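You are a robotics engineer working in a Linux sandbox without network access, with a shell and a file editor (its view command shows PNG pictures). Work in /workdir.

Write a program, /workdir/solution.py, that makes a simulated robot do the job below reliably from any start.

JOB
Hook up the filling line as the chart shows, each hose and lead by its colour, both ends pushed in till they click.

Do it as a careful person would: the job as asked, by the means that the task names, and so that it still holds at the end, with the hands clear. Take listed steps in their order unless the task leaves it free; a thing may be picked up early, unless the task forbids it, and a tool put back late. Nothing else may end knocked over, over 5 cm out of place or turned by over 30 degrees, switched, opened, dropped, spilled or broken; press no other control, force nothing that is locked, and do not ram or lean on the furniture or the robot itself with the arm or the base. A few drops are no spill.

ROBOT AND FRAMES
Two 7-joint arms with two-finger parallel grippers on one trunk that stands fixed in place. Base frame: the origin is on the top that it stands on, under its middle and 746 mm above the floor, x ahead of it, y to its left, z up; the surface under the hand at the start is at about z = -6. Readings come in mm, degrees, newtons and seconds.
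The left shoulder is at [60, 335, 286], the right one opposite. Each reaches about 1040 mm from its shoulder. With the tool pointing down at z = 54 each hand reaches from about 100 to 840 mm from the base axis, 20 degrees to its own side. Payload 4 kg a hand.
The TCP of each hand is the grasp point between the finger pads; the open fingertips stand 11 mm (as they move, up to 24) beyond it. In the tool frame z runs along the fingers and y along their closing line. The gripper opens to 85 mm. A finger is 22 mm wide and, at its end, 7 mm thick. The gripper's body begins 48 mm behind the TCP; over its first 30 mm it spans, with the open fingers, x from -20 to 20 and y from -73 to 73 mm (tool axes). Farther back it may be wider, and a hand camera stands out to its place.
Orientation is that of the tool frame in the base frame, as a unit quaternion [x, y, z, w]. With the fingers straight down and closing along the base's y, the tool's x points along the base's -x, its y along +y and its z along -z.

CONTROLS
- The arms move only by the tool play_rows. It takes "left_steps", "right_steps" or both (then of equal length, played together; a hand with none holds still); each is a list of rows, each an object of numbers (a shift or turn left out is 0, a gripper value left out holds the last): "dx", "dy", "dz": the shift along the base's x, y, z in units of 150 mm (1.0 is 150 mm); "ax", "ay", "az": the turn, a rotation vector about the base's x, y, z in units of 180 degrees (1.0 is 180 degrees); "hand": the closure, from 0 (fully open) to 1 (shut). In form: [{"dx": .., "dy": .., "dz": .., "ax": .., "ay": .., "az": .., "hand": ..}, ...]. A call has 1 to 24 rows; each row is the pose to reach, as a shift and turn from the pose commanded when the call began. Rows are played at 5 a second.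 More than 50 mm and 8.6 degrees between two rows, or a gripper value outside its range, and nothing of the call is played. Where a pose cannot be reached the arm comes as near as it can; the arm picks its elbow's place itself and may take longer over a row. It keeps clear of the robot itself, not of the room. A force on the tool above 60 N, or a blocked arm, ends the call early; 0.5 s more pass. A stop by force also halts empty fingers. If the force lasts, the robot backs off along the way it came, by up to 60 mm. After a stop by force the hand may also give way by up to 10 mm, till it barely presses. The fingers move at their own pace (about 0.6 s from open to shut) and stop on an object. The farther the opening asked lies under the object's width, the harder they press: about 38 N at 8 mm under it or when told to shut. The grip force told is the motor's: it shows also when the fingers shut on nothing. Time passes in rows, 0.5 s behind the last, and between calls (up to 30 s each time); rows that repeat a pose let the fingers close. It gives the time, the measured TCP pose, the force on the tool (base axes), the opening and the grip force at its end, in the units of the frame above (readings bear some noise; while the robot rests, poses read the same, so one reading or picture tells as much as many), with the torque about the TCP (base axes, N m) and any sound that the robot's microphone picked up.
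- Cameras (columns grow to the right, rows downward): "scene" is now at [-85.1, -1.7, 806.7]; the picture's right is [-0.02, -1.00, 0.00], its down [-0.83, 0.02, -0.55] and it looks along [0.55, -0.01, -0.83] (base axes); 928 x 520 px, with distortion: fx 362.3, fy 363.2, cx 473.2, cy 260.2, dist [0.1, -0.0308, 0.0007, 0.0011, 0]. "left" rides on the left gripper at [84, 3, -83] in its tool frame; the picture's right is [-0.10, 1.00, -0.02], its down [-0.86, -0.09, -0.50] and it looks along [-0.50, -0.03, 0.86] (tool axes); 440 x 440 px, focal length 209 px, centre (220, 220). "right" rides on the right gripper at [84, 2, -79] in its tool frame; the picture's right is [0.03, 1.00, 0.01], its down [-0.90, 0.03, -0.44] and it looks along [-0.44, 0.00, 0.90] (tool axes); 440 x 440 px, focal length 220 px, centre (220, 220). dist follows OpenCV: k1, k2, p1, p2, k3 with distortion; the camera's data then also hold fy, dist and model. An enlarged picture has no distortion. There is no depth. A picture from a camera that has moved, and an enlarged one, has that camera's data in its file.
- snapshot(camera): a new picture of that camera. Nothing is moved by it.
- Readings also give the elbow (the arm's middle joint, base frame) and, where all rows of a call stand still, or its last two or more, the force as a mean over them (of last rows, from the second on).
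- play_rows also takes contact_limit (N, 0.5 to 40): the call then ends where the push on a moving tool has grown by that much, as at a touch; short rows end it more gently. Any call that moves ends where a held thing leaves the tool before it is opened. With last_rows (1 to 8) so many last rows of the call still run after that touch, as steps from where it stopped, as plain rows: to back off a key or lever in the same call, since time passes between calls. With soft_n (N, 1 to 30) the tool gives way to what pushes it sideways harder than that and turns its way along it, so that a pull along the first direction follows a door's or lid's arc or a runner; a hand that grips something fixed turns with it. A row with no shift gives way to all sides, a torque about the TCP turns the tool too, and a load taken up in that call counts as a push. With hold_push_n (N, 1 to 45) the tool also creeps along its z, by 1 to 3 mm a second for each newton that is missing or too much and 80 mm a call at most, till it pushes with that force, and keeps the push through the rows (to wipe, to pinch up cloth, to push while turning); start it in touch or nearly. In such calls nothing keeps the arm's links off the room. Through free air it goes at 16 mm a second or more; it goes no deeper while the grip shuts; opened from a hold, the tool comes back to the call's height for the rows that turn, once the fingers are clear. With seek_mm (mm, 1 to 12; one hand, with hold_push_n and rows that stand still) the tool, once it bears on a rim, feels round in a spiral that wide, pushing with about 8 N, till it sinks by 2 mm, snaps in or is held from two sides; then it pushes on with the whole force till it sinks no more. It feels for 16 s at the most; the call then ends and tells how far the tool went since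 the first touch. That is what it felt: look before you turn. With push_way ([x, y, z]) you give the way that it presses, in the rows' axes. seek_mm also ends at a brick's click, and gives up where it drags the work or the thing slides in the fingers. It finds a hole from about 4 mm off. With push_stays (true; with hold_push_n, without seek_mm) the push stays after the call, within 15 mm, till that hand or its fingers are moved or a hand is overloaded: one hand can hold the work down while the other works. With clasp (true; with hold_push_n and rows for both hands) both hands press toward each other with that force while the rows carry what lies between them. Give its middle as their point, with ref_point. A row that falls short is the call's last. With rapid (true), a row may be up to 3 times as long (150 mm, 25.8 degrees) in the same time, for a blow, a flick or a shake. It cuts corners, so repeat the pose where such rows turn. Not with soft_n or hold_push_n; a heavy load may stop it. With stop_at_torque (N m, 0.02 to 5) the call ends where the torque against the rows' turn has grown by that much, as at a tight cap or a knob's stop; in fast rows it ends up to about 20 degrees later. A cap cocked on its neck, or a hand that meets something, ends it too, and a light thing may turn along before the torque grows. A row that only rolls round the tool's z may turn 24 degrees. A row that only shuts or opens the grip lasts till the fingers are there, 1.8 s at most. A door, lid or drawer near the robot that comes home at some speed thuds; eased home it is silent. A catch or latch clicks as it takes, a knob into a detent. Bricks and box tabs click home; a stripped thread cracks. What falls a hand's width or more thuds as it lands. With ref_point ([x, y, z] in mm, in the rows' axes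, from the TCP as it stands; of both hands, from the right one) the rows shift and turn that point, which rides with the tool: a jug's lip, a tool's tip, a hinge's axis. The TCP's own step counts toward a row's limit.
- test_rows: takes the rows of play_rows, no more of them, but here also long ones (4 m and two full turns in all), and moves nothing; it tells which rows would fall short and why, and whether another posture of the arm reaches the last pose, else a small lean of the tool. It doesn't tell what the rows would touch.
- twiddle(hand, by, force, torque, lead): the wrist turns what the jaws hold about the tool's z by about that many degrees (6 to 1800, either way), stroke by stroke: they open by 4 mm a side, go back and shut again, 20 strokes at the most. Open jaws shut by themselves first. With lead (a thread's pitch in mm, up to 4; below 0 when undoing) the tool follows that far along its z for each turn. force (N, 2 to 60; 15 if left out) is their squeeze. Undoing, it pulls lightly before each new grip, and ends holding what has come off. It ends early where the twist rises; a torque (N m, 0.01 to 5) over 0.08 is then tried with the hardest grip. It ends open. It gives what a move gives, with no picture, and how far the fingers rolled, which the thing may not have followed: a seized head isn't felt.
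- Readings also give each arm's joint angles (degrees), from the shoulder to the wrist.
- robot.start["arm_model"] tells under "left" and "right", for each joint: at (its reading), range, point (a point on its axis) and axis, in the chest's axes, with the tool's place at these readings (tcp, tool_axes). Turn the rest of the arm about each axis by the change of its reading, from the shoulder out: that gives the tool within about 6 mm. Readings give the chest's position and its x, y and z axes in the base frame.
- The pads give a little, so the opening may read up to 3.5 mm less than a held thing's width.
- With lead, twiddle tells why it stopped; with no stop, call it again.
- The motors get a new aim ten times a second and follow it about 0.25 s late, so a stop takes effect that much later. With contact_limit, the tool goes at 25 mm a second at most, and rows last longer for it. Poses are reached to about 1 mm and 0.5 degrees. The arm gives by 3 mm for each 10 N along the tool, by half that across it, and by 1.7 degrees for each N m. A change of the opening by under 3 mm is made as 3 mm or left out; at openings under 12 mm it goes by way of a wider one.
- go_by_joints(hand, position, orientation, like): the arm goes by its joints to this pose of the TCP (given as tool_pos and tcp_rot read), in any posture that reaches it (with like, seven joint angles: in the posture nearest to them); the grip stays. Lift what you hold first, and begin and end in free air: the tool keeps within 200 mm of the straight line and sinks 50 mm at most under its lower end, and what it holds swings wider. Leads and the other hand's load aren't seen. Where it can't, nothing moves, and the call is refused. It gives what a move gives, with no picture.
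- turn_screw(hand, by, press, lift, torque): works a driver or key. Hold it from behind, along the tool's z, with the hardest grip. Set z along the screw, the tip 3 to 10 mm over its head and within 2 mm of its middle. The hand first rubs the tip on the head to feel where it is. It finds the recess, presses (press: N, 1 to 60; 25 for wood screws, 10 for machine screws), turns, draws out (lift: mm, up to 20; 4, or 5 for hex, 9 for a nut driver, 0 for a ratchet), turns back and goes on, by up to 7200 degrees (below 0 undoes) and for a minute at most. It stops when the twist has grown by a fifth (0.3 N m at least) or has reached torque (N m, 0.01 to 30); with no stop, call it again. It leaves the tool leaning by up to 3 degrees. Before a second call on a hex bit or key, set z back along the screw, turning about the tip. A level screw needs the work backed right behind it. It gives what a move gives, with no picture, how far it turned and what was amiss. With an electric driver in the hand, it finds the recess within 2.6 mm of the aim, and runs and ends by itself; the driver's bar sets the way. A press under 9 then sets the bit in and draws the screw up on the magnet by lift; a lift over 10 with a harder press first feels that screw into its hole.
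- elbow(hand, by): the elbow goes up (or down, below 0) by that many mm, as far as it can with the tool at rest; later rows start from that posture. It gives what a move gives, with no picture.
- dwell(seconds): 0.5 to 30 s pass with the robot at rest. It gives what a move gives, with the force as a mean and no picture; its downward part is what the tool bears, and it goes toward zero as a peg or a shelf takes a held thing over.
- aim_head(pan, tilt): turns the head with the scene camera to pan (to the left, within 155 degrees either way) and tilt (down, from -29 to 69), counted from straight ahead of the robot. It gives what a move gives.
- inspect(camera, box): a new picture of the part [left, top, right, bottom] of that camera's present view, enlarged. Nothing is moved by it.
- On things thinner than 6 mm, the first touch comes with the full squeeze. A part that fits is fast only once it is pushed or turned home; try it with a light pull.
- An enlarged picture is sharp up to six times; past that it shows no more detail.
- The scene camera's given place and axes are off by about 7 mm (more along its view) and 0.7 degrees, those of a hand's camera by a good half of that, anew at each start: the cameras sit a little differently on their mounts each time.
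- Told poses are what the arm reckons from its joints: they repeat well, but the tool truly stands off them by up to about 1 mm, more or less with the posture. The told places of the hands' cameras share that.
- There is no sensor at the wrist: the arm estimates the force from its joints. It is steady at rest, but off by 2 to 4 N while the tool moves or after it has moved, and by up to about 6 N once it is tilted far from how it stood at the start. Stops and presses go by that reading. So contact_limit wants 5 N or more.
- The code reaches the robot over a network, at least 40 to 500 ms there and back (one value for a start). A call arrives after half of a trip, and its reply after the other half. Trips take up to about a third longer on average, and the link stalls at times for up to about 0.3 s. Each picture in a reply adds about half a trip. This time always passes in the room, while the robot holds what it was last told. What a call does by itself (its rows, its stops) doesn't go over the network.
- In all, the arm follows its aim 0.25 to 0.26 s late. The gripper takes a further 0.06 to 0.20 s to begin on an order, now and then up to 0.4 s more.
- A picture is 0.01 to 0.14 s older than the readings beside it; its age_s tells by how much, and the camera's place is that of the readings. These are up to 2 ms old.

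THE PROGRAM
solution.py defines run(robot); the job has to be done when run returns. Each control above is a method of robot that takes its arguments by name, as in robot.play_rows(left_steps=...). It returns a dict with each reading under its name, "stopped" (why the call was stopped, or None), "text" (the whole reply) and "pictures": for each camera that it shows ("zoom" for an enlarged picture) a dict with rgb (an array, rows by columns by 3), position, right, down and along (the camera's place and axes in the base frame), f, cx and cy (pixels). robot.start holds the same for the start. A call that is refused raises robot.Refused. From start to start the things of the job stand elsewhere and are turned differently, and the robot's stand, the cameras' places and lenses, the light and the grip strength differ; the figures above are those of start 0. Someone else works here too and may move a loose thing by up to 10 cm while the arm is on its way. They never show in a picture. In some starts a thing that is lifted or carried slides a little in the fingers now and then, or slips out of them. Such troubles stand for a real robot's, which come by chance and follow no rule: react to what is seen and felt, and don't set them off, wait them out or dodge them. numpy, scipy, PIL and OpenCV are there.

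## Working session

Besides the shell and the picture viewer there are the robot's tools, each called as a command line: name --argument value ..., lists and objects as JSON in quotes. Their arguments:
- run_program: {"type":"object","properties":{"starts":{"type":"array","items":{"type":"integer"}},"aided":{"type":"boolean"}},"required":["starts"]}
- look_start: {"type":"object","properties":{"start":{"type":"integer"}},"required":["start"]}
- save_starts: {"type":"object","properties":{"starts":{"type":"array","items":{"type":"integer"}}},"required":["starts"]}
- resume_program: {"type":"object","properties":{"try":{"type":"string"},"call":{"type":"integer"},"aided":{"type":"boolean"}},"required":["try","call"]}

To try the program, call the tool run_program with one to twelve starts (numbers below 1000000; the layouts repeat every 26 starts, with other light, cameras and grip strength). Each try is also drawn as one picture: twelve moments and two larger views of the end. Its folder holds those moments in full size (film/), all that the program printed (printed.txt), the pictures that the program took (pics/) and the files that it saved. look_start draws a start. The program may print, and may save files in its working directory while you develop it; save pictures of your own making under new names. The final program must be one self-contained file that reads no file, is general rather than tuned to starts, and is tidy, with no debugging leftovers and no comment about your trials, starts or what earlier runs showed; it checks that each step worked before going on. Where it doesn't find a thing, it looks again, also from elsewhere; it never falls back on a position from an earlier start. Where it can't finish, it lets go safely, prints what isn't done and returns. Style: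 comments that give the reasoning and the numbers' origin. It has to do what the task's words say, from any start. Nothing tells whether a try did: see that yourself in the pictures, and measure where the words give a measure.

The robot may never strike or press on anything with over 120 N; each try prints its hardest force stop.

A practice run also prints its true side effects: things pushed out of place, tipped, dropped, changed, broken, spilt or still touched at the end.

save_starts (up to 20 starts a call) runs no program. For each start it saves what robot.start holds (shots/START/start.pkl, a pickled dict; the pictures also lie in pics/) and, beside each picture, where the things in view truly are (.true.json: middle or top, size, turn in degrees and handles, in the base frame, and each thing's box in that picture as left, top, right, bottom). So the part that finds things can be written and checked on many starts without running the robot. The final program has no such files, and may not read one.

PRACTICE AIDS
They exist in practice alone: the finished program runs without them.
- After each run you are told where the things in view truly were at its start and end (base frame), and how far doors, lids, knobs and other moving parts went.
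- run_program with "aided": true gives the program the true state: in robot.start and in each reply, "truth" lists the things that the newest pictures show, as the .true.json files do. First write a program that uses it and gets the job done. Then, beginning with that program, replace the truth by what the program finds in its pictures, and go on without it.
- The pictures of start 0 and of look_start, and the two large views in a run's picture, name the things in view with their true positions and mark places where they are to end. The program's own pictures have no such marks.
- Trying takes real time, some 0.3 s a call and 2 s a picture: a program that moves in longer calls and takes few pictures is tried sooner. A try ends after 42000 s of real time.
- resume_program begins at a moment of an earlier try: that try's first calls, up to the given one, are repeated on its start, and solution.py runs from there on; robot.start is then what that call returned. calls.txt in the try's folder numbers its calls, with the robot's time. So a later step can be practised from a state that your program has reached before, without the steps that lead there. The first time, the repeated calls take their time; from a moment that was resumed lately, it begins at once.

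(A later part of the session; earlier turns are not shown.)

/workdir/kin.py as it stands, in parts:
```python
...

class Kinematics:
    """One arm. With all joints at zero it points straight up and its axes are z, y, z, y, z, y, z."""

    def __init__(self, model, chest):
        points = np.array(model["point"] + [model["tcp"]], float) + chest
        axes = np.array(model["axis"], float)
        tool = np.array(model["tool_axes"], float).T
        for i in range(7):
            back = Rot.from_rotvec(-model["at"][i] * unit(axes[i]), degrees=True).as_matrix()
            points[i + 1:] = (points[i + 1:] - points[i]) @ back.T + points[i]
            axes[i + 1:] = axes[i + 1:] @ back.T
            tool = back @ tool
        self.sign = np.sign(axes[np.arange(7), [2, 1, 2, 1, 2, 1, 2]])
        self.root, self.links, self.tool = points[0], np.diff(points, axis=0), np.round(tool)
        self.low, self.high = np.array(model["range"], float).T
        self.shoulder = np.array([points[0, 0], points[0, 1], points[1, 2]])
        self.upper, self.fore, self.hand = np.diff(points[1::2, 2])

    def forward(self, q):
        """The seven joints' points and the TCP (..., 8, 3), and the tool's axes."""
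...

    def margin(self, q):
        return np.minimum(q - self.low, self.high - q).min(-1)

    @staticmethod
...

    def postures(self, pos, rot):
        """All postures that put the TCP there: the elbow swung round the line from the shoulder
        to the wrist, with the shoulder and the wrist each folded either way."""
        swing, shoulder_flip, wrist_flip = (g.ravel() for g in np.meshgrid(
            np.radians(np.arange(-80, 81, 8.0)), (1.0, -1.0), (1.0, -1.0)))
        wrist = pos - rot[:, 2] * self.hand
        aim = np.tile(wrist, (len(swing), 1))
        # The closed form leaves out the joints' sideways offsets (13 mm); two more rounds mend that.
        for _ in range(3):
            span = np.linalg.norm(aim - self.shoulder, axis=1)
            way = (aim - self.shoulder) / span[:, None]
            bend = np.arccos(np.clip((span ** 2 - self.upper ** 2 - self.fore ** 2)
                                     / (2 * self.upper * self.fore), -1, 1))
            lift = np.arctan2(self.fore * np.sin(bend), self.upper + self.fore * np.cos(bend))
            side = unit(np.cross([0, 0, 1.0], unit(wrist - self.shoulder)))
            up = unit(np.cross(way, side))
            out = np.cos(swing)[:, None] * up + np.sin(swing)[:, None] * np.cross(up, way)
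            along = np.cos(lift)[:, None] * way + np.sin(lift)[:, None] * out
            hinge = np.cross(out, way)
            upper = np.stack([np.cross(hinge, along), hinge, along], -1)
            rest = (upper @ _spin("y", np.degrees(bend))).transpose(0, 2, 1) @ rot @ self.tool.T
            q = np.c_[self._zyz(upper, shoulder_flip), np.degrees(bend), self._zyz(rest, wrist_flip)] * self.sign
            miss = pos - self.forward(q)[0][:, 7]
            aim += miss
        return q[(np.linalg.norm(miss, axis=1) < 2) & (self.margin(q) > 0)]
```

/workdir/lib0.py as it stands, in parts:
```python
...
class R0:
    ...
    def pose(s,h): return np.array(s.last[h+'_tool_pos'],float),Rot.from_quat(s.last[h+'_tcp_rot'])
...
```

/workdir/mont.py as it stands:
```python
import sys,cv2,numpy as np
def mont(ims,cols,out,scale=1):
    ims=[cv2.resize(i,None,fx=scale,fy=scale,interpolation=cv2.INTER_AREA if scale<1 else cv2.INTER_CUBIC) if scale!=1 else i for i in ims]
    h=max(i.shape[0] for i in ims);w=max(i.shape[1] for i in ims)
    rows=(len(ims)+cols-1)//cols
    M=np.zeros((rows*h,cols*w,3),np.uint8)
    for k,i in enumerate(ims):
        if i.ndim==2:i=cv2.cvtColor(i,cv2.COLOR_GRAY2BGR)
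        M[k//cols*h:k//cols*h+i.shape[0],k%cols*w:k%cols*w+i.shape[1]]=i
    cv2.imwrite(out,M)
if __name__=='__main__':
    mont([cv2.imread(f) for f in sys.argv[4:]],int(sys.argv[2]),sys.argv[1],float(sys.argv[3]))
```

```bash
cd /workdir; cat > src/a_head.py <<'E'
"""Hook up the filling line as its chart shows.

The head camera finds the row of devices and the loose cords. The hand cameras read the chart
and measure the sockets. Each plug is then measured from close by, taken by its body, carried to
its socket, measured again in the fingers and pushed straight in till it clicks.

Lengths are in mm, angles in degrees, forces in newtons, all in the base frame unless told.
"""
import itertools
from collections import namedtuple

import cv2
import numpy as np
from scipy import ndimage
from scipy.optimize import least_squares, minimize
from scipy.spatial.transform import Rotation as Rot

HANDS = ("left", "right")
UP = np.array([0.0, 0.0, 1.0])
COLOURS = ("red", "yellow", "blue", "green", "white", "black")


class Trouble(Exception):
    """A step did not work; the message says which."""


# ------------------------------------------------------------------------------ small geometry

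def wrap(deg):
    return (deg + 180.0) % 360.0 - 180.0


def unit(v):
    v = np.asarray(v, float)
    return v / np.maximum(np.linalg.norm(v, axis=-1, keepdims=True), 1e-9)


def length(v):
    return np.linalg.norm(v, axis=-1)


def spin(axis, deg):
    """Rotation matrices (stacked like deg) about the axis 'x', 'y' or 'z'."""
    c, s = np.cos(np.radians(deg)), np.sin(np.radians(deg))
    i, j, k = {"x": (1, 2, 0), "y": (2, 0, 1), "z": (0, 1, 2)}[axis]
    m = np.zeros(np.shape(deg) + (3, 3))
    m[..., i, i] = m[..., j, j] = c
    m[..., j, i], m[..., i, j], m[..., k, k] = s, -s, 1.0
    return m


def turn(rotvec):
    return Rot.from_rotvec(rotvec, degrees=True).as_matrix()


def turn_vector(matrix):
    return Rot.from_matrix(matrix).as_rotvec(degrees=True)


def bearing(v):
    return float(np.degrees(np.arctan2(v[1], v[0])))


class Pose:
    """A frame: its origin and its axes (the columns of rot). a @ b chains two of them."""

    def __init__(self, pos, rot=np.eye(3)):
        self.pos, self.rot = np.array(pos, float), np.array(rot, float)

    @classmethod
    def aimed(cls, pos, heading, rise=0.0, roll=0.0):
        """A frame whose x points to that heading and rises by that angle."""
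        return cls(pos, spin("z", heading) @ spin("y", -rise) @ spin("x", roll))

    def __matmul__(self, other):
        return Pose(self.out(other.pos), self.rot @ other.rot)

    def inverse(self):
        return Pose(-self.pos @ self.rot, self.rot.T)

    def out(self, points):
        return np.asarray(points, float) @ self.rot.T + self.pos

    def into(self, points):
        return (np.asarray(points, float) - self.pos) @ self.rot

    def shifted(self, by):
        return Pose(self.pos + by, self.rot)

    @property
    def ahead(self):
        return self.rot[:, 0]

    @property
    def heading(self):
        return bearing(self.ahead)

    @property
    def rise(self):
        return float(np.degrees(np.arcsin(np.clip(self.rot[2, 0], -1, 1))))


E
cat > src/b_view.py <<'E'
# ------------------------------------------------------------------------------------ pictures

class View:
    """A picture with its camera. The camera's frame has x right, y down and z along the view."""

    def __init__(self, picture):
        self.rgb = picture["rgb"]
        u, _, vt = np.linalg.svd(np.array([picture[k] for k in ("right", "down", "along")], float).T)
        self.told = self.pose = Pose(picture["position"], u @ vt)
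        self.focal = np.array([picture["f"], picture.get("fy", picture["f"])], float)
        # The told centre counts from the picture's corner, the arrays from its first pixel's middle.
        self.centre = np.array([picture["cx"], picture["cy"]], float) - 0.5
        self.dist = np.array(picture.get("dist", np.zeros(5)), float)
        self.size = np.array(self.rgb.shape[1::-1])
        self.hidden = np.zeros(self.rgb.shape[:2], np.uint8)  # 1 where the robot itself shows

    def project(self, points):
        c = self.pose.into(points)
        xy = c[..., :2] / np.maximum(c[..., 2:], 1e-2)
        if self.dist.any():
            k1, k2, p1, p2, k3 = self.dist[:5]
            x, y = xy[..., 0], xy[..., 1]
            r2 = np.minimum(x * x + y * y, 3.0)  # the polynomial folds back outside the picture
            k = 1 + r2 * (k1 + r2 * (k2 + r2 * k3))
            xy = np.stack([x * k + 2 * p1 * x * y + p2 * (r2 + 2 * x * x),
                           y * k + 2 * p2 * x * y + p1 * (r2 + 2 * y * y)], -1)
        return xy * self.focal + self.centre

    def pixels_per_mm(self, points):
        return self.focal[0] / np.maximum(self.pose.into(points)[..., 2], 1.0)

    def sample(self, points):
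        """The colours at a grid of points in the room, and whether the picture shows each."""
        uv = np.clip(self.project(points), -10, 1e4).astype(np.float32)
        rgb = cv2.remap(self.rgb.astype(np.float32), uv, None, cv2.INTER_LINEAR, borderMode=cv2.BORDER_REPLICATE)
        return rgb, cv2.remap(self.hidden, uv, None, cv2.INTER_NEAREST, borderValue=1) == 0


def ramp(x, zero, one):
    return np.clip((x - zero) / (one - zero), 0.0, 1.0)


def tints(ratio):
    """How much each pixel looks like each colour (0 to 1), given as its ratio to the grey bench.
    Against the bench the cords' hues lie within 8 degrees of those below in any light, their
    saturation is over 0.4, white is 1.4 times as bright or more and black under half as bright."""
    hue, sat, val = cv2.split(cv2.cvtColor(ratio.astype(np.float32), cv2.COLOR_RGB2HSV))
    vivid = ramp(sat, 0.17, 0.33) * ramp(val, 0.3, 0.45)
    out = {name: vivid * ramp(abs(wrap(hue - middle)), width + 8, width)
           for name, middle, width in (("red", 3, 16), ("yellow", 46, 17), ("green", 135, 32), ("blue", 217, 25))}
    out["white"] = ramp(ratio.min(-1), 1.15, 1.35) * ramp(sat, 0.3, 0.18)
    out["black"] = ramp(val, 0.74, 0.56) * ramp(sat, 0.4, 0.25)
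    return out


E
cat > src/c_line.py <<'E'
# ---------------------------------------------------------------------------- the row of devices

# The line's frame: origin on the bench under the urn's socket, x into the devices, y to the left
# of one who faces them. These are the devices' own sizes, measured in pictures; they say where to
# look and what to keep clear of. Each socket's true place is measured before it is used.
# name: (left edge, right edge, depth, height, colour)
DEVICES = {
    "URN": (28, -28, 65, 80, "black"),
    "FILTER": (-75, -175, 96, 80, "blue"),
    "PUMP": (-190, -435, 118, 80, "white"),
    "NOZZLES": (-445, -548, 40, 80, "green"),
    "SWITCH": (-562, -627, 72, 80, "yellow"),
    "BATTERY": (-637, -707, 137, 90, "black"),
}


def find_line(view):
    """The line's frame to about 20 mm, from the run of the devices' coloured tops; None if not seen."""
    cell, top = 5.0, 80.0
    axis = np.arange(-1100, 1100, cell)
    x, y = np.meshgrid(axis, axis, indexing="ij")
    rgb, shown = view.sample(np.stack([x, y, np.full_like(x, top)], -1))
    bench = np.median(rgb[shown & (np.hypot(x, y) < 400)], axis=0)
    maps = {name: cv2.GaussianBlur(m * shown, (0, 0), 1.2) for name, m in tints(rgb / bench).items()}
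    spots = [(colour, np.array([(d, a) for d in np.linspace(6, min(depth, 60) - 8, 3)
                                for a in np.linspace(left - 8, right + 8, 7)]))
             for left, right, depth, _, colour in DEVICES.values()]

    def match(origins, heading):
        rot = spin("z", heading)[:2, :2]
        return np.mean([ndimage.map_coordinates(
            maps[colour], ((origins[:, None] + p @ rot.T - axis[0]) / cell).transpose(2, 0, 1), order=1).mean(1)
            for colour, p in spots], axis=0)

    # The filter is the only broad blue thing, so every heading is tried round such places.
    blue = np.argwhere(cv2.blur(maps["blue"], (5, 5))[::2, ::2] > 0.7) * 2 * cell + axis[0]
    if not len(blue):
        return None
    tries = []
    for heading in range(-180, 180, 2):
        origins = blue - spin("z", heading)[:2, :2] @ (12, -125)
        scores = match(origins, heading)
        tries.append((scores.max(), *origins[scores.argmax()], heading))
    first = np.array(max(tries)[1:])
    best = minimize(lambda p: -match(p[None, :2], p[2])[0], first, method="Nelder-Mead",
                    options={"initial_simplex": first + np.vstack([np.zeros(3), np.diag([10, 10, 2])])})
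    return Pose.aimed([*best.x[:2], 0.0], best.x[2]) if -best.fun > 0.45 else None


E
cat > dev.py <<'E'
import glob,pickle,json,sys,time
for f in sorted(glob.glob('/workdir/src/*.py')): exec(compile(open(f).read(),f,'exec'))
from mont import mont
def start(s): return pickle.load(open(f'/workdir/shots/{s}/start.pkl','rb'))
np.set_printoptions(precision=2,suppress=True,linewidth=170)
E
cat > t3.py <<'E'
from dev import *
ims=[]
for s in range(26):
    v=View(start(s)['pictures']['scene']);t=time.time();L=find_line(v)
    print(s,None if L is None else (L.pos[:2].round(),round(L.heading,1)),round(time.time()-t,1),end=' | ')
    if L is None: continue
    a,d=np.meshgrid(np.arange(60,-740,-2.),np.arange(150,-50,-2.))
    im=v.sample(L.out(np.stack([d,a,a*0+80],-1)))[0].astype(np.uint8)[...,::-1].copy()
    for l,r,dp,h,c in DEVICES.values(): cv2.rectangle(im,((60-l)//2,(150-dp)//2),((60-r)//2,75),(255,0,255))
    ims.append(im)
mont(ims,4,'v/a.jpg')
E
python3 t3.py
```

```text
0 (array([ 802., -130.]), -87.0) 0.1 | 1 (array([424., 203.]), 0.0) 0.1 | 2 (array([471., 281.]), 6.3) 0.1 | 3 (array([493., 150.]), 7.5) 0.1 | 4 (array([821., -91.]), -83.5) 0.1 | 5 (array([515., 194.]), -5.1) 0.1 | 6 (array([504., 142.]), 0.4) 0.1 | 7 (array([394., 267.]), 0.2) 0.1 | 8 (array([464., 228.]), 6.7) 0.1 | 9 (array([489., 215.]), 0.0) 0.1 | 10 (array([ 848., -188.]), -91.6) 0.1 | 11 (array([486., 104.]), 1.2) 0.1 | 12 (array([458., 136.]), 1.6) 0.1 | 13 (array([504., 176.]), -2.3) 0.1 | 14 (array([ 790., -114.]), -86.4) 0.1 | 15 (array([503., 262.]), -5.1) 0.1 | 16 (array([484., 219.]), -2.3) 0.1 | 17 (array([534., 172.]), -5.6) 0.1 | 18 (array([423., 173.]), 7.0) 0.1 | 19 (array([459., 191.]), 6.7) 0.1 | 20 (array([389., 216.]), -1.4) 0.1 | 21 (array([430., 251.]), 6.7) 0.1 | 22 (array([484.,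 279.]), -1.3) 0.1 | 23 (array([439., 248.]), -0.0) 0.1 | 24 (array([473., 164.]), 1.1) 0.1 | 25 (array([449., 213.]), -0.2) 0.1 | 
```

View /workdir/v/a.jpg

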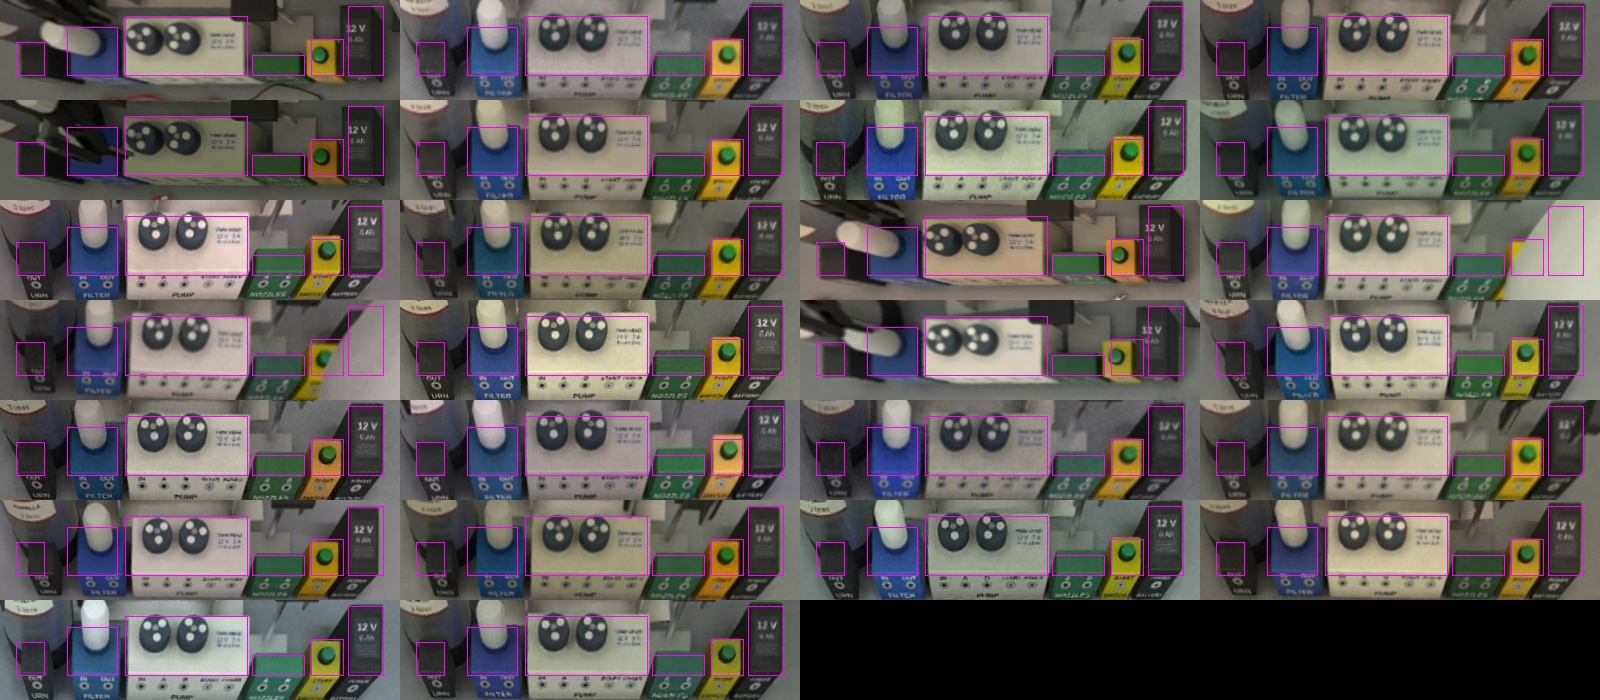

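```bash
cd /workdir; df -h . | tail -1; python3 - <<'E'
k=open('kin.py').read()
k=k[k.index('class Kinematics'):].replace('_spin','spin')
k=k.replace('Rot.from_rotvec(-model["at"][i] * unit(axes[i]), degrees=True).as_matrix()','turn(-model["at"][i] * unit(axes[i]))')
k=k.replace('def postures(self, pos, rot):','def postures(self, tool):').replace('wrist = pos - rot[:, 2]','wrist = tool.pos - tool.rot[:, 2]').replace('@ rot @ self.tool.T','@ tool.rot @ self.tool.T').replace('miss = pos -','miss = tool.pos -')
k=k.replace('np.linalg.norm(aim - self.shoulder, axis=1)','length(aim - self.shoulder)').replace('np.linalg.norm(miss, axis=1)','length(miss)').replace('self.margin(q) > 0','self.margin(q) > 4')
k=k.replace('''    def margin(self, q):
''','''    def margin(self, q):
        """How far the joint nearest to its stop is from it."""
''')
open('src/d_kin.py','w').write('# ---------------------------------------------------------------------------------- the arms\n\n'+k+'''

def fingertip(gap):
    """How far the fingertips stand beyond the TCP. They swing on 57 mm links: 11 open, 24 shut."""
    return np.sqrt(57.15 ** 2 - (gap / 2 - 5.4) ** 2) - 33.2


def hand_balls(gap):
    """Balls (x, y, z, radius) in the tool's frame that cover the fingers, gripper and cameras."""
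    tip, half = fingertip(gap), gap / 2
    balls = [(0, 0, -100, 44), (0, 0, -140, 48), (50, 0, -100, 24), (88, 0, -92, 30), (50, 28, -160, 32), (50, -28, -160, 32)]
    for side in (1, -1):
        balls += [(x, side * (half + 3.5), tip - z, 4) for x in (-7, 7) for z in (4, 22)]
        balls += [(0, side * (half + 14), tip - 52, 17), (0, side * 20, -58, 21), (0, side * 54, -66, 21)]
    return np.array(balls, float)


def finger_solids(gap):
    """The corners of the fingers' parts in the tool's frame, to mask them in the hand's pictures."""
    tip, half = fingertip(gap), gap / 2
    parts = [(13, [(half - 1.5, tip + 2.5), (half + 10, tip + 2.5), (half - 1.5, tip - 40), (half + 15, tip - 40)]),
             (22, [(half - 1, tip - 35), (half + 18, tip - 35), (half + 36, tip - 50), (78, -75), (0, -75)]),
             (22, [(0, -46), (45, -46), (45, -75), (0, -75)])]
    return [np.array([(x, side * y, z) for x in (-wide, wide) for y, z in outline], float)
            for wide, outline in parts for side in (1, -1)]


def to_segment(points, a, b):
    share = np.clip(((points - a) * (b - a)).sum(-1) / np.maximum(((b - a) ** 2).sum(-1), 1e-9), 0, 1)
    return length(points - a - share[..., None] * (b - a))


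# The head's mast as capsules (end, end, radius): its foot with the turning plate, and its pole.
MAST = [(np.array([0, 0, 0.0]), np.array([0, 0, 90.0]), 56), (np.array([-40, 0, 105.0]), np.array([50, 0, 105.0]), 30),
        (np.array([-10, 0, 110.0]), np.array([-100, 0, 800.0]), 30)]
PAD_HALF = 11.0  # half a finger's width
FREE_HEIGHT = 100.0  # the TCP travels at least so high over the bench, clear of all cords


class Arm:
    """One arm: its readings, its planning and its moves."""

    def __init__(self, rig, name):
        start = rig.robot.start
        self.rig, self.name = rig, name
        self.kin = Kinematics(start["arm_model"][name], np.array(start["chest position"]))
        self.aim = self.pose  # the commanded pose, from which rows count
        self.lens = View(start["pictures"][name])
        self.mount = self.pose.inverse() @ self.lens.told
        self.mount_error = Pose(np.zeros(3))  # the camera's true place, in the frame of its told one

    def _read(self, what):
        return np.array(self.rig.readings[f"{self.name}_{what}"], float)

    @property
    def pose(self):
        return Pose(self._read("tool_pos"), Rot.from_quat(self._read("tcp_rot")).as_matrix())

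    @property
    def joints(self):
        return self._read("joint angles")

    @property
    def force(self):
        return self._read("wrist_force")

    @property
    def gap(self):
        return float(self._read("finger_gap"))

    @property
    def other(self):
        return self.rig.arms[HANDS[1 - HANDS.index(self.name)]]

    def capsules(self):
        """Column, shoulder, upper arm, forearm and hand as they stand: (end, end, radius)."""
        p = self.kin.forward(self.joints)[0]
        foot = np.append(self.kin.shoulder[:2], 0.0)
        return [(foot, p[1], 50), (p[1], p[1], 72), (p[1], p[3], 58), (p[3], p[5], 58), (p[5], p[6], 58), (p[6], p[7], 100)]

    # --- planning

    def clearance(self, q, gap):
        """Free room round the arm's links and round its hand, for each posture."""
        p, rot = self.kin.forward(q)
        balls = hand_balls(gap)
        hand = p[:, 7, None] + np.einsum("nij,kj->nki", rot, balls[:, :3])
        links = np.stack([p[:, a] + s * (p[:, b] - p[:, a]) for a, b, shares in (
            (1, 3, (0.4, 0.6, 0.8, 1.0)), (3, 5, (0.25, 0.5, 0.75, 1.0)), (5, 6, (0.35, 0.7))) for s in shares], 1)
        points = np.concatenate([links, hand], 1)
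        # The links are 45 mm in radius and up to 70 over a joint; 10 more allow for the elbow's drift.
        radii = np.concatenate([[58, 58, 62, 78, 60, 55, 55, 66, 52, 50], balls[:, 3]])
        room = self.rig.room_distance(points)
        for a, b, radius in MAST + self.other.capsules():
            room = np.minimum(room, to_segment(points, a, b) - radius - 10)
        own = [(a, b, r) for a, b, r in self.capsules()[:2]] + [(p[:, 1, None], p[:, 3, None], 50)]
        for a, b, radius in own:
            room[:, 7:] = np.minimum(room[:, 7:], to_segment(points[:, 7:], a, b) - radius - 10)
        room -= radii
        return room[:, :10].min(1), room[:, 10:].min(1)

    def options(self, tool, gap):
        """The clear postures for a pose, with a cost for being near a stop, a singularity or a thing."""
        q = self.kin.postures(tool)
        q = q[(q[:, 3] > 16) & (abs(q[:, 5]) > 8)]
        if not len(q):
            return q, np.zeros(0)
        links, hand = self.clearance(q, gap)
        cost = (3 * ramp(self.kin.margin(q), 18, 4) ** 2 + 2 * ramp(abs(q[:, 5]), 25, 8) ** 2
                + 2 * ramp(q[:, 3], 45, 16) ** 2 + 3 * ramp(links, 50, 0) ** 2)
        clear = (links > 0) & (hand > 0)
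        return q[clear], cost[clear]

    def plan(self, tools, gap, from_here=False):
        """The cheapest smooth run of postures through these poses as (cost, postures), or None.
        The cost is roughly in seconds. With from_here, the first follows smoothly on the present one."""
        last, total, steps = self.joints[None], np.zeros(1), []
        for tool in tools:
            q, cost = self.options(tool, gap)
            if not len(q):
                return None
            change = abs(q[:, None] - last[None])
            through = total + change.max(-1) / 40 + length(change) / 60
            if steps or from_here:
                through = through + np.where(change.max(-1) > 45, np.inf, (change.max(-1) / 30) ** 2)
            last, total = q, through.min(1) + cost * 4 / (len(tools) + 3)
            if not np.isfinite(total).any():
                return None
            steps.append((q, through.argmin(1)))
        k, run = total.argmin(), []
        for q, came_from in reversed(steps):
            run.insert(0, q[k])
            k = came_from[k]
        return total.min(), run

    def _way_is_clear(self, a, b, floor, least):
        q = np.linspace(a, b, int(abs(b - a).max() / 2.5) + 2)
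        if self.kin.forward(q)[0][:, 7, 2].min() < floor:
            return False
        return np.minimum(*self.clearance(q, self.gap)).min() >= least

    def _routes(self, goal):
        """Clear ways to a posture, straight in the joints or by way of one or two others; short ones first."""
        here = self.joints
        ends = np.array([here, goal])
        floor = min(self.rig.bench + FREE_HEIGHT, *(self.kin.forward(ends)[0][:, 7, 2] - 5))
        least = min(5.0, np.minimum(*self.clearance(ends, self.gap)).min() - 1)
        rng = np.random.default_rng(0)
        ways = []
        for count, spread in itertools.product((1, 2), (8, 15, 30, 60)):
            for _ in range(150):
                via = here + np.sort(rng.uniform(0, 1, (count, 1)), 0) * (goal - here) + rng.normal(0, spread, (count, 7))
                ways.append(np.vstack([here, np.clip(via, self.kin.low + 12, self.kin.high - 6), goal]))
        for way in [ends] + sorted(ways, key=lambda w: (length(np.diff(w, axis=0)) + 15).sum()):
            if all(self._way_is_clear(a, b, floor, least) for a, b in zip(way, way[1:])):
                yield way

    # --- moving

    def _by_joints(self, q, tool=None):
        if tool is None:
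            points, rot = self.kin.forward(q)
            tool = Pose(points[7], rot)
        reply = self.rig.call("go_by_joints", hand=self.name, position=tool.pos.tolist(),
                              orientation=Rot.from_matrix(tool.rot).as_quat().tolist(), like=q.tolist())
        self.aim = self.pose if reply["stopped"] else tool
        if reply["stopped"]:
            raise Trouble(f"the {self.name} arm was stopped: {reply['stopped']}")

    def travel(self, goal, tool=None):
        """Go to a posture through free air, in legs so short that the robot keeps to the checked way."""
        for attempt in range(3):
            way = next(itertools.islice(self._routes(goal), attempt, None), None)
            if way is None:
                break
            legs = []
            for a, b in zip(way, way[1:]):
                # The last joint only rolls the tool, so its legs may be longer.
                count = int(np.ceil(max(abs(b - a)[:6].max() / 50, abs(b - a)[6] / 120, 0.1)))
                legs += list(np.linspace(a, b, count + 1)[1:])
            try:
                for q in legs[:-1]:
                    self._by_joints(q)
                self._by_joints(goal, tool)
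                return
            except self.rig.robot.Refused as refusal:
                print(f"The {self.name} arm tries another way: {refusal}")
        raise Trouble(f"the {self.name} arm finds no clear way")

    def go(self, tool):
        """Go to a pose through free air; False if no clear posture reaches it."""
        plan = self.plan([tool], self.gap)
        if plan:
            self.travel(plan[1][0], tool)
        return plan is not None

    def glide(self, *tools, step=20.0, gap=None, limit=None):
        """Move the tool through these poses on straight lines, step mm a row. With a limit it stops
        where it meets that force. True if it got to the end."""
        poses, last = [], self.aim
        for tool in tools:
            shift, rotvec = tool.pos - last.pos, turn_vector(tool.rot @ last.rot.T)
            count = int(np.ceil(max(length(shift) / step, length(rotvec) / 6.0, 0.1)))
            poses += [Pose(last.pos + s * shift, turn(s * rotvec) @ last.rot) for s in np.arange(1, count + 1) / count]
            last = tool
        for first in range(0, len(poses), 24):
            part, rows = poses[first:first + 24], []
            for pose in part:
                numbers = np.r_[(pose.pos - self.aim.pos) / 150, turn_vector(pose.rot @ self.aim.rot.T) / 180]
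                rows.append(dict(zip(("dx", "dy", "dz", "ax", "ay", "az"), numbers.tolist())))
                if gap is not None:
                    rows[-1]["hand"] = float(np.clip(1 - gap / 85, 0, 1))
            guard = {} if limit is None else {"contact_limit": limit}
            if self.rig.call("play_rows", **{f"{self.name}_steps": rows}, **guard)["stopped"]:
                self.aim = self.pose
                return False
            self.aim = part[-1]
        return True

    def set_gap(self, gap):
        if gap == 0 or abs(self.gap - gap) > 2.5:
            self.glide(self.aim, self.aim, gap=gap)

    def rise(self):
        """Straight up to the height of free travel."""
        lack = self.rig.bench + FREE_HEIGHT + 25 - self.aim.pos[2]
        if lack > 20:
            self.glide(self.aim.shifted(lack * UP))

    def park(self):
        """Fold the arm over its own column: there it hides nothing and is out of the other's way."""
        here = self.joints
        rests = [np.array([j1, j2, j3, 72.0, j5, j6, np.clip(here[6], -165, 165)])
                 for j1, j2, j3 in ((0, -24, 0), (165, 24, 165), (-165, 24, -165))
                 for j5, j6 in ((0, 105), (165, -105), (-165, -105))]
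        goal = min(rests, key=lambda q: length(q - here))
        if abs(goal - here).max() > 8:
            self.rise()
            self.travel(goal)


class Rig:
    """The robot: its newest readings, what it heard, its cameras and the room round it."""

    def __init__(self, robot):
        self.robot, self.readings, self.heard = robot, dict(robot.start), ""
        self.arms = {name: Arm(self, name) for name in HANDS}
        self.head = View(robot.start["pictures"]["scene"])
        self.line = None

    def call(self, control, **arguments):
        reply = getattr(self.robot, control)(**arguments)
        self.readings.update(reply)
        self.heard += str(reply.get("heard") or "")
        return reply

    @property
    def bench(self):
        return 0.0 if self.line is None else self.line.pos[2]

    def room_distance(self, points):
        if self.line is None:
            return np.full(points.shape[:-1], 1e3)
        return distance_to_line(self.line.into(points))

    def look(self, camera, points=None, margin=0.0):
        """A new picture; with points, enlarged to hold them and so many mm round them."""
        arm = self.arms.get(camera)
        if points is None:
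            view = View(self.call("snapshot", camera=camera)["pictures"][camera])
            if arm is None:
                self.head = view
        else:
            lens = self.head if arm is None else arm.lens
            if arm is not None:
                lens.pose = arm.pose @ arm.mount @ arm.mount_error
            points = np.atleast_2d(points)
            uv, pad = lens.project(points), margin * lens.pixels_per_mm(points)[:, None]
            low, high = np.clip((uv - pad).min(0), 0, lens.size), np.clip((uv + pad).max(0), 0, lens.size)
            half = np.maximum((high - low) / 2, lens.size / 12)  # past six times it gets no sharper
            middle = np.clip((low + high) / 2, half, lens.size - half)
            box = np.round(np.r_[middle - half, middle + half]).astype(int).tolist()
            view = View(self.call("inspect", camera=camera, box=box)["pictures"]["zoom"])
        if arm is not None:
            view.pose = view.told @ arm.mount_error
        self._mask_robot(view, arm)
        return view

    def _mask_robot(self, view, own):
        """Mark where the robot shows, for its white arms and black fingers look like the leads."""
        solids, capsules = [], list(MAST)
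        for arm in self.arms.values():
            capsules += arm.capsules()[:3] if arm is own else arm.capsules()
            x, y, _ = arm.kin.shoulder
            solids.append(np.array([(x + a, y + b, self.bench) for a in (-62, 62) for b in (-62, 62)]))  # its foot plate
        if own is not None:
            solids += [own.pose.out(corners) for corners in finger_solids(own.gap)]
        for corners in solids:
            if view.pose.into(corners)[:, 2].min() > 5:
                cv2.fillConvexPoly(view.hidden, cv2.convexHull(view.project(corners).astype(np.int32)), 1)
        ball = unit(np.array([p for p in itertools.product((-1, 0, 1), repeat=3) if any(p)]))
        for a, b, radius in capsules:
            for centre in np.linspace(a, b, int(2 * length(b - a) / radius) + 1):
                corners = centre + 1.08 * radius * ball
                if view.pose.into(corners)[:, 2].min() > 60:
                    cv2.fillConvexPoly(view.hidden, cv2.convexHull(view.project(corners).astype(np.int32)), 1)


''')
c=open('src/c_line.py').read()
c=c.replace('''}


def find_line''','''}
# Taller things as boxes (near, far, right, left, height): the pump's heads, the filter's cartridge,
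# the nozzles' stand, the start button and the chart.
TALL = [(30, 100, -340, -200, 110), (20, 80, -152, -98, 180), (55, 140, -540, -450, 165),
        (15, 55, -615, -575, 105), (160, 330, -500, -60, 420)]
URN_AXIS, URN_RADIUS, URN_HEIGHT = (110.0, 0.0), 78.0, 305.0
WALL = 330.0

# The sockets in the order of the chart and of the row: (label, place along the row, hole's radius).
Socket = namedtuple("Socket", "label y hole")
SOCKETS = [Socket("URN OUT", 0, 4.5), Socket("FILTER IN", -100, 4.5), Socket("FILTER OUT", -150, 4.5),
           Socket("PUMP IN", -220, 4.5), Socket("PUMP A", -265, 4.5), Socket("PUMP B", -310, 4.5),
           Socket("PUMP START", -360, 2.25), Socket("PUMP POWER", -405, 3.25),
           Socket("NOZZLES A", -470, 4.5), Socket("NOZZLES B", -520, 4.5),
           Socket("SWITCH START", -590, 2.25), Socket("BATTERY POWER", -665, 3.25)]
SOCKET_HEIGHT = 45.0
SOCKET_PLACES = np.array([(0.0, s.y, SOCKET_HEIGHT) for s in SOCKETS])


def distance_to_line(p):
    """From points in the line's frame to the nearest device, the chart or the wall."""
    x, y, z = p[..., 0], p[..., 1], p[..., 2]
    beside_urn = np.hypot(x - URN_AXIS[0], y - URN_AXIS[1]) - URN_RADIUS
    nearest = np.minimum(WALL - x, np.hypot(np.maximum(beside_urn, 0), np.maximum(z - URN_HEIGHT, 0)))
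    for near, far, right, left, height in TALL + [(0, d, r, l, h) for l, r, d, h, _ in DEVICES.values()]:
        nearest = np.minimum(nearest, np.sqrt((x - np.clip(x, near, far)) ** 2 + (y - np.clip(y, right, left)) ** 2
                                              + np.maximum(z - height, 0) ** 2))
    return nearest


def find_line''')
c=c.replace('''    spots = [(colour, np.array([(d, a) for d in np.linspace(6, min(depth, 60) - 8, 3)
                                for a in np.linspace(left - 8, right + 8, 7)]))
             for left, right, depth, _, colour in DEVICES.values()]

    def match(origins, heading):
        rot = spin("z", heading)[:2, :2]
        return np.mean([ndimage.map_coordinates(
            maps[colour], ((origins[:, None] + p @ rot.T - axis[0]) / cell).transpose(2, 0, 1), order=1).mean(1)
            for colour, p in spots], axis=0)
''','''    spots = [(colour, np.array([(d, a, z) for a in np.linspace(left - 6, right + 6, 7) for d, z in (
        (0, 4), (0, 30), (6, height), (depth - 16, height), (depth - 4, height))]))
             for left, right, depth, height, colour in DEVICES.values()]

    def match(origins, heading):
        shares = []
        for colour, spot in spots:
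            ray = np.pad(origins, ((0, 0), (0, 1)))[:, None] + spot @ spin("z", heading).T - view.pose.pos
            on_map = view.pose.pos[:2] + ray[..., :2] * (top - view.pose.pos[2]) / ray[..., 2:]
            shares.append(ndimage.map_coordinates(maps[colour], ((on_map - axis[0]) / cell).T, order=1).mean(0))
        return np.mean(shares, axis=0)
''').replace("coloured tops","colours").replace("> 0.45 else","> 0.4 else")
open('src/c_line.py','w').write(c)
E
python3 t3.py | sed 's/array//g'
```

```text
/dev/vda        252G  1.5G   80G   2% /
0 (([ 814., -145.]), -88.0) 0.2 | 1 (([437., 203.]), -1.0) 0.2 | 2 (([487., 283.]), 5.4) 0.2 | 3 (([503., 153.]), 6.5) 0.2 | 4 (([ 832., -105.]), -84.8) 0.1 | 5 (([526., 194.]), -6.1) 0.2 | 6 (([511., 143.]), 0.5) 0.2 | 7 (([403., 267.]), -0.1) 0.2 | 8 (([475., 229.]), 6.6) 0.2 | 9 (([502., 213.]), -0.7) 0.2 | 10 (([ 858., -198.]), -92.0) 0.2 | 11 (([498., 104.]), -0.0) 0.2 | 12 (([485., 140.]), -1.5) 0.2 | 13 (([514., 177.]), -2.6) 0.2 | 14 (([ 812., -149.]), -89.5) 0.2 | 15 (([517., 262.]), -5.7) 0.2 | 16 (([493., 220.]), -3.1) 0.2 | 17 (([541., 171.]), -5.3) 0.2 | 18 (([435., 175.]), 6.0) 0.2 | 19 (([470., 193.]), 6.0) 0.2 | 20 (([409., 217.]), -3.3) 0.2 | 21 (([469., 261.]), 2.8) 0.2 | 22 (([496., 279.]), -1.7) 0.2 | 23 (([458., 251.]), -1.5) 0.2 | 24 (([481., 164.]), 0.4) 0.2 | 25 (([461., 214.]), -1.1) 0.2 | 
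```

```bash
cd /workdir; cat > src/e_survey.py <<'E'
# --------------------------------------------------------------------- measuring the sockets

RING = 8.5  # each socket is a dark hole in a grey disc; this much of the disc's 10.5 mm is plain
FINGERS_DOWN = np.diag([-1.0, 1.0, -1.0])
TRAVEL_GAP = 34.0


def face_grid(line, left, right, top, bottom, cell, depth=0.0):
    y, z = np.meshgrid(np.arange(left, right, -cell), np.arange(top, bottom, -cell))
    return line.out(np.stack([np.full_like(y, depth), y, z], -1))


def socket_likeness(view, grid, cell, hole):
    """At each point of a grid on the devices' fronts, how well a socket fits there (up to 1)."""
    rgb, shown = view.sample(grid)
    half = int(RING / cell)
    radius = np.hypot(*np.mgrid[-half:half + 1, -half:half + 1]) * cell
    inside = (radius < RING).astype(np.float32)
    inside /= inside.sum()
    pattern = ramp(radius, hole - 0.4, hole + 0.4)
    pattern -= (pattern * inside).sum()
    pattern /= np.sqrt((pattern ** 2 * inside).sum())
    grey = rgb.mean(-1)
    spread = cv2.filter2D(grey ** 2, -1, inside) - cv2.filter2D(grey, -1, inside) ** 2
    likeness = cv2.filter2D(grey, -1, (pattern * inside).astype(np.float32)) / np.sqrt(np.maximum(spread, 0) + 9)
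    return likeness * shown


def find_socket(view, line, place, hole, reach):
    """Where the view shows the socket that is expected within reach of that place; None if it doesn't."""
    cell, span = 0.2, reach + RING + 1
    x, y, z = line.into(place)
    grid = face_grid(line, y + span, y - span, z + span, z - span, cell, x)
    likeness = socket_likeness(view, grid, cell, hole) * (length(grid - place) < reach)
    if likeness.max() < 0.7:
        return None
    weight = np.maximum(likeness - (likeness.max() - 0.03), 0)
    found = (grid * weight[..., None]).sum((0, 1)) / weight.sum()
    return found if length(found - place) < reach - 0.5 else None


def match_row(view, line):
    """The line's frame to about 2 mm from a view of many sockets. They look alike, so the whole
    uneven pattern is matched at once. None if fewer than five fit."""
    cell, left, top = 0.8, 90.0, 115.0
    grid = face_grid(line, left, -760, top, -25, cell)
    near = {hole: cv2.blur(cv2.dilate(ramp(socket_likeness(view, grid, cell, hole), 0.55, 0.75), np.ones((7, 7))), (5, 5))
            for hole in {s.hole for s in SOCKETS}}
    middle, eye = SOCKET_PLACES.mean(0), line.into(view.pose.pos)
    shifts = np.mgrid[-51:52:3, -44:45:2, -18:19:3].reshape(3, -1).T
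    best = (0.0,)
    for heading in np.arange(-5, 5.1, 0.5):
        rot, score = spin("z", heading), 0.0
        for socket, place in zip(SOCKETS, SOCKET_PLACES):
            ray = rot @ (place - middle) + middle + shifts - eye
            seen = eye - ray * eye[0] / ray[:, :1]
            score = score + ndimage.map_coordinates(near[socket.hole], [(top - seen[:, 2]) / cell, (left - seen[:, 1]) / cell], order=1)
        if score.max() > best[0]:
            best = (score.max(), Pose(middle - rot @ middle + shifts[score.argmax()], rot))
    return line @ best[1] if best[0] > 4.5 else None


def viewing_pose(arm, target, heading, lean, distance):
    """The tool's pose from which its camera sees the target, a little clear of the fingertips
    (they begin 34 degrees off the tool's z)."""
    rot = spin("z", heading) @ spin("y", -lean) @ FINGERS_DOWN
    return Pose(target - rot @ (arm.mount.pos + distance * spin("y", -22.0)[:, 2]), rot)


class Survey:
    """All sightings of sockets. One fit to them gives the line's frame, each socket's place and
    how each hand camera truly sits, which is told only to about 4 mm."""

    def __init__(self, rig):
        self.rig = rig
        self.views = []  # (hand's number, the camera's told pose)
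        self.sightings = []  # (view's number, socket's number, x / z and y / z in the camera)
        self.offsets = np.zeros_like(SOCKET_PLACES)

    def socket(self, k):
        """The socket's frame: the middle of its mouth, x pointing in."""
        return self.rig.line @ Pose(SOCKET_PLACES[k] + self.offsets[k])

    def add(self, arm, view, reach):
        """Take in the sockets that a view shows and tell how many they are."""
        before = len(self.sightings)
        for k, socket in enumerate(SOCKETS):
            place = self.socket(k).pos
            slant = unit(place - view.pose.pos) @ self.rig.line.ahead
            corners = place + self.rig.line.rot[:, 1] * np.array([[-11.0], [11.0]]) + UP * np.array([[[-11.0]], [[11.0]]])
            if slant > 0.35 and view.sample(corners)[1].all():
                found = find_socket(view, self.rig.line, place, socket.hole, reach)
                if found is not None:
                    ray = view.pose.into(found)
                    self.sightings.append((len(self.views), k, *(ray[:2] / ray[2])))
        if len(self.sightings) > before:
            self.views.append((HANDS.index(arm.name), view.told))
            self._fit()
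        return len(self.sightings) - before

    def _fit(self):
        data = np.array(self.sightings)
        view, socket = data[:, :2].astype(int).T
        hand = np.array([self.views[v][0] for v in view])
        eyes, axes = (np.array([getattr(self.views[v][1], part) for v in view]) for part in ("pos", "rot"))

        def split(p):
            return Pose.aimed(p[:3], p[3]), p[4:16].reshape(2, 6), p[16:52].reshape(-1, 3), p[52:].reshape(-1, 3)

        def misfit(p):
            line, mounts, offsets, sags = split(p)
            c = np.einsum("ni,nij->nj", line.out(SOCKET_PLACES + offsets)[socket] - eyes - sags[view], axes)
            c = np.einsum("ni,nij->nj", c - mounts[hand, :3], turn(mounts[:, 3:])[hand])
            miss = (c[:, :2] / c[:, 2:] - data[:, 2:]) / 0.001  # half a pixel of an enlarged picture
            miss /= (1 + (miss / 3) ** 2) ** 0.375  # a false sighting counts for little
            # The other terms say how far each is expected to be off: the mounts by 2.5 mm and
            # 0.3 degrees an axis, the sockets by 0.6 mm and the arm's own reckoning by 0.4 mm.
            return np.r_[miss.ravel(), (mounts / np.repeat([2.5, 0.3], 3)).ravel(), offsets.ravel() / 0.6, sags.ravel() / 0.4]

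        first = np.r_[self.rig.line.pos, self.rig.line.heading, np.zeros(48 + 3 * len(self.views))]
        self.rig.line, mounts, self.offsets, _ = split(least_squares(misfit, first).x)
        for name, mount in zip(HANDS, mounts):
            self.rig.arms[name].mount_error = Pose(mount[:3], turn(mount[3:]))

    def _look(self, arm, socket, heading, lean, distance, width=None):
        line = self.rig.line
        target = self.socket(socket).pos
        for less in (0, 10, 20):  # a steeper view where the arm can't reach the first
            if arm.go(viewing_pose(arm, target, line.heading + heading, lean - less, distance)):
                points = None if width is None else target + np.outer([-width, width], line.rot[:, 1])
                return self.rig.look(arm.name, points, 14)
        return None

    def measure(self, arm):
        """Look at the sockets with one hand: first at the whole row, then at its middle from several sides."""
        nearer = min((4, 7), key=lambda k: abs(length(self.socket(k).pos - arm.kin.shoulder) - 520))
        for socket, lean, distance in ((nearer, 30, 290), (5, 35, 330), (6, 20, 260), (3, 30, 290)):
            view = self._look(arm, socket, 0, lean, distance)
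            line = view and match_row(view, self.rig.line)
            if line is not None:
                self.rig.line = line
                if self.add(arm, view, 7) >= 4:
                    break
        else:
            raise Trouble(f"the {arm.name} hand does not find the sockets")
        side = 1 if arm.name == "left" else -1
        good = 0
        for heading, lean in ((0, 50), (-35 * side, 20), (0, 12), (45 * side, 25), (20 * side, 35), (-15 * side, 35)):
            view = self._look(arm, nearer, heading, lean, 200, 92)
            good += view is not None and self.add(arm, view, 9) >= 2
            if good == 4:
                break
        if good < 2:
            raise Trouble(f"the {arm.name} hand sees the sockets from too few sides")


E
cat > devrec.py <<'E'


# ---- dev recorder
import pickle as _pk, time as _time
class _Rec:
    def __init__(s,r):
        s._r=r;s.start=r.start;s.Refused=r.Refused;s.log=[];s._add('start',{},r.start);s.wall={}
    def _add(s,n,a,rep):
        d={k:v for k,v in rep.items() if k not in('pictures','text')}
        d['pictures']={c:{k:v for k,v in p.items() if k!='rgb'} for c,p in rep.get('pictures',{}).items()}
        s.log.append((n,a,d))
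    def __getattr__(s,n):
        def f(**a):
            t=_time.time();rep=getattr(s._r,n)(**a);s._add(n,a,rep)
            w=s.wall.setdefault(n,[0,0]);w[0]+=1;w[1]=round(w[1]+_time.time()-t,1)
            return rep
        return f
_inner=run
def run(robot):
    global REC
    REC=_Rec(robot);t=_time.time();np.set_printoptions(precision=2,suppress=True,linewidth=170)
    try:_inner(REC)
    finally:
        _pk.dump(REC.log,open('log.pkl','wb'));print('wall',round(_time.time()-t),REC.wall)
E
cat > ex6.py <<'E'
def run(robot):
    rig=Rig(robot);rig.line=find_line(rig.head);print(rig.line.pos,rig.line.heading)
    for a in rig.arms.values(): a.set_gap(TRAVEL_GAP);a.park()
    rig.call('aim_head',pan=0.0,tilt=55.0)
    rig.line=find_line(rig.look('scene'));print(rig.line.pos,rig.line.heading)
    L=rig.line
    rig.look('scene',L.out([(170,-60,110),(170,-500,110),(290,-60,400),(290,-500,400)]),20)
    rig.look('scene',L.out([(0,250,0),(0,-330,0),(-420,250,0),(-420,-330,0)]),10)
    rig.look('scene',L.out([(0,-880,0),(0,-300,0),(-420,-880,0),(-420,-300,0)]),10)
    S=Survey(rig)
    for a in rig.arms.values():
        S.measure(a);L=rig.line
        if a.name=='left':
            a.go(viewing_pose(a,L.out([220,-270,270]),L.heading,55,400))
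            rig.look('left',L.out([(170,-60,110),(170,-500,110),(290,-60,400),(290,-500,400)]),20)
        a.park()
        print(a.name,L.pos,round(L.heading,2),a.mount_error.pos,turn_vector(a.mount_error.rot),len(S.views),len(S.sightings))
    print(S.offsets.T)
    _pk.dump(dict(line=(L.pos,L.heading),views=[(h,p.pos,p.rot) for h,p in S.views],sight=S.sightings,mounts={a.name:(a.mount_error.pos,a.mount_error.rot) for a in rig.arms.values()}),open('survey.pkl','wb'))
E
cat src/*.py ex6.py devrec.py > solution.py
```

```text
(no output)
```

run_program --starts '[24,10]'

```text
start 24: the program ran to its end; ended at 63 s after 39 calls; force stops 0; side effects: none; picture: runs/013_start24/film.png
truly, at the start (base frame, mm): red hose middle [416.0, 100.0, -3.0]; red coupler middle [446.0, 216.0, 0.0], turned 164.0 degrees; red coupler middle [390.0, -17.0, 0.0], turned 166.0 degrees; yellow hose middle [308.0, 76.0, -3.0]; yellow coupler middle [308.0, 191.0, 0.0], turned 179.0 degrees; yellow coupler middle [322.0, -38.0, 0.0], turned -169.0 degrees; blue hose middle [225.0, 66.0, -4.0]; blue coupler middle [233.0, 245.0, 0.0], turned -12.0 degrees; blue coupler middle [258.0, -109.0, 0.0], turned -163.0 degrees; green hose middle [208.0, -293.0, -4.0]; green coupler middle [207.0, -113.0, 0.0], turned -177.0 degrees; white lead middle [395.0, -379.0, -4.0]; white plug middle [311.0, -219.0, -1.0], turned 51.0 degrees; white plug middle [455.0, -554.0, -1.0], turned -137.0 degrees; black lead middle [388.0, -349.0, -5.0]; black plug middle [463.0, -153.0, -1.0], turned -27.0 degrees
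truly, at the end (base frame, mm): red hose middle [416.0, 100.0, -3.0]; red coupler middle [446.0, 216.0, 0.0], turned 164.0 degrees; red coupler middle [390.0, -17.0, 0.0], turned 166.0 degrees; yellow hose middle [308.0, 76.0, -3.0]; yellow coupler middle [308.0, 191.0, 0.0], turned 179.0 degrees; yellow coupler middle [322.0, -38.0, 0.0], turned -169.0 degrees; blue hose middle [225.0, 66.0, -4.0]; blue coupler middle [233.0, 245.0, 0.0], turned -12.0 degrees; blue coupler middle [258.0, -109.0, 0.0], turned -163.0 degrees; green hose middle [208.0, -293.0, -4.0]; green coupler middle [207.0, -113.0, 0.0], turned -177.0 degrees; green coupler middle [179.0, -468.0, 0.0], turned -18.0 degrees; white lead middle [395.0, -379.0, -4.0]; white plug middle [311.0, -219.0, -1.0], turned 51.0 degrees; white plug middle [455.0, -554.0, -1.0], turned -137.0 degrees; black lead middle [388.0, -349.0, -5.0]
[480.93 164.36   0.  ] 0.3895953312342134
[481.24 164.85   0.  ] 0.19825539994772842
left [503.79 166.79  -6.84] 0.61 [-0.51  3.39  1.2 ] [ 0.   -0.08  0.09] 5 22
right [503.47 166.27  -6.28] 0.73 [1.27 1.8  3.5 ] [ 0.06  0.15 -0.11] 10 44
[[ 0.07  0.02  0.17 -0.06 -0.05 -0.02 -0.09 -0.17 -0.4   0.23  0.3   0.  ]
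 [-0.14 -0.07 -0.02  0.07  0.26  0.45  0.69  0.96 -3.47  0.7   0.58  0.  ]
 [-0.11 -0.03 -0.14  0.03  0.02  0.    0.07  0.15  0.4  -0.16 -0.23 -0.  ]]
wall 46 {'play_rows': [2, 1.7], 'go_by_joints': [21, 28.9], 'aim_head': [1, 1.1], 'snapshot': [3, 3.4], 'inspect': [12, 9.0]}

start 10: the program ran to its end; ended at 64 s after 41 calls; force stops 0; side effects: none; picture: runs/013_start10/film.png
truly, at the start (base frame, mm): red hose middle [864.0, -134.0, 0.0]; red coupler middle [979.0, -159.0, 3.0], turned 83.0 degrees; red coupler middle [753.0, -87.0, 3.0], turned -119.0 degrees; yellow hose middle [673.0, 127.0, 0.0]; yellow coupler middle [788.0, 125.0, 3.0], turned 90.0 degrees; yellow coupler middle [558.0, 131.0, 3.0], turned -92.0 degrees; blue hose middle [840.0, 61.0, -1.0]; blue coupler middle [983.0, -41.0, 3.0], turned -139.0 degrees; blue coupler middle [671.0, 91.0, 3.0], turned 96.0 degrees; green hose middle [293.0, 78.0, -1.0]; green coupler middle [460.0, 72.0, 3.0], turned 111.0 degrees; green coupler middle [178.0, 189.0, 3.0], turned -156.0 degrees; white lead middle [483.0, -63.0, -2.0]; white plug middle [659.0, -100.0, 2.0], turned -134.0 degrees; white plug middle [315.0, -141.0, 2.0], turned 127.0 degrees; black lead middle [361.0, -57.0, -2.0]
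truly, at the end (base frame, mm): red hose middle [864.0, -134.0, 0.0]; red coupler middle [979.0, -159.0, 3.0], turned 83.0 degrees; red coupler middle [753.0, -87.0, 3.0], turned -119.0 degrees; yellow hose middle [673.0, 127.0, 0.0]; yellow coupler middle [788.0, 125.0, 3.0], turned 90.0 degrees; yellow coupler middle [558.0, 131.0, 3.0], turned -92.0 degrees; blue hose middle [840.0, 61.0, -1.0]; blue coupler middle [983.0, -41.0, 3.0], turned -139.0 degrees; blue coupler middle [671.0, 91.0, 3.0], turned 96.0 degrees; green hose middle [293.0, 78.0, -1.0]; green coupler middle [460.0, 72.0, 3.0], turned 111.0 degrees; green coupler middle [178.0, 189.0, 3.0], turned -156.0 degrees; white lead middle [483.0, -63.0, -2.0]; white plug middle [659.0, -100.0, 2.0], turned -134.0 degrees; white plug middle [315.0, -141.0, 2.0], turned 127.0 degrees; black lead middle [361.0, -57.0, -2.0]
[ 857.88 -197.51    0.  ] -91.97399196973271
[ 859.22 -197.21    0.  ] -91.91835012762678
left [ 862.18 -191.38   -4.96] -90.81 [-1.69 -1.46  6.18] [ 0.31 -0.41 -0.05] 5 21
right [ 861.47 -191.24   -4.5 ] -90.82 [ 0.22 -0.87  1.21] [ 0.05 -0.12  0.22] 10 42
[[ 0.    0.    0.23  0.02 -0.11  0.16 -0.13 -0.24 -0.5   0.26  0.32 -0.  ]
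 [-0.   -0.   -0.32 -0.03  0.25  0.54  0.67  1.   -3.53  0.84  0.57  0.  ]
 [-0.   -0.   -0.16 -0.01  0.05 -0.07  0.08  0.16  0.34 -0.2  -0.19 -0.  ]]
wall 47 {'play_rows': [2, 1.5], 'go_by_joints': [23, 31.8], 'aim_head': [1, 0.6], 'snapshot': [3, 3.4], 'inspect': [12, 7.6]}
```

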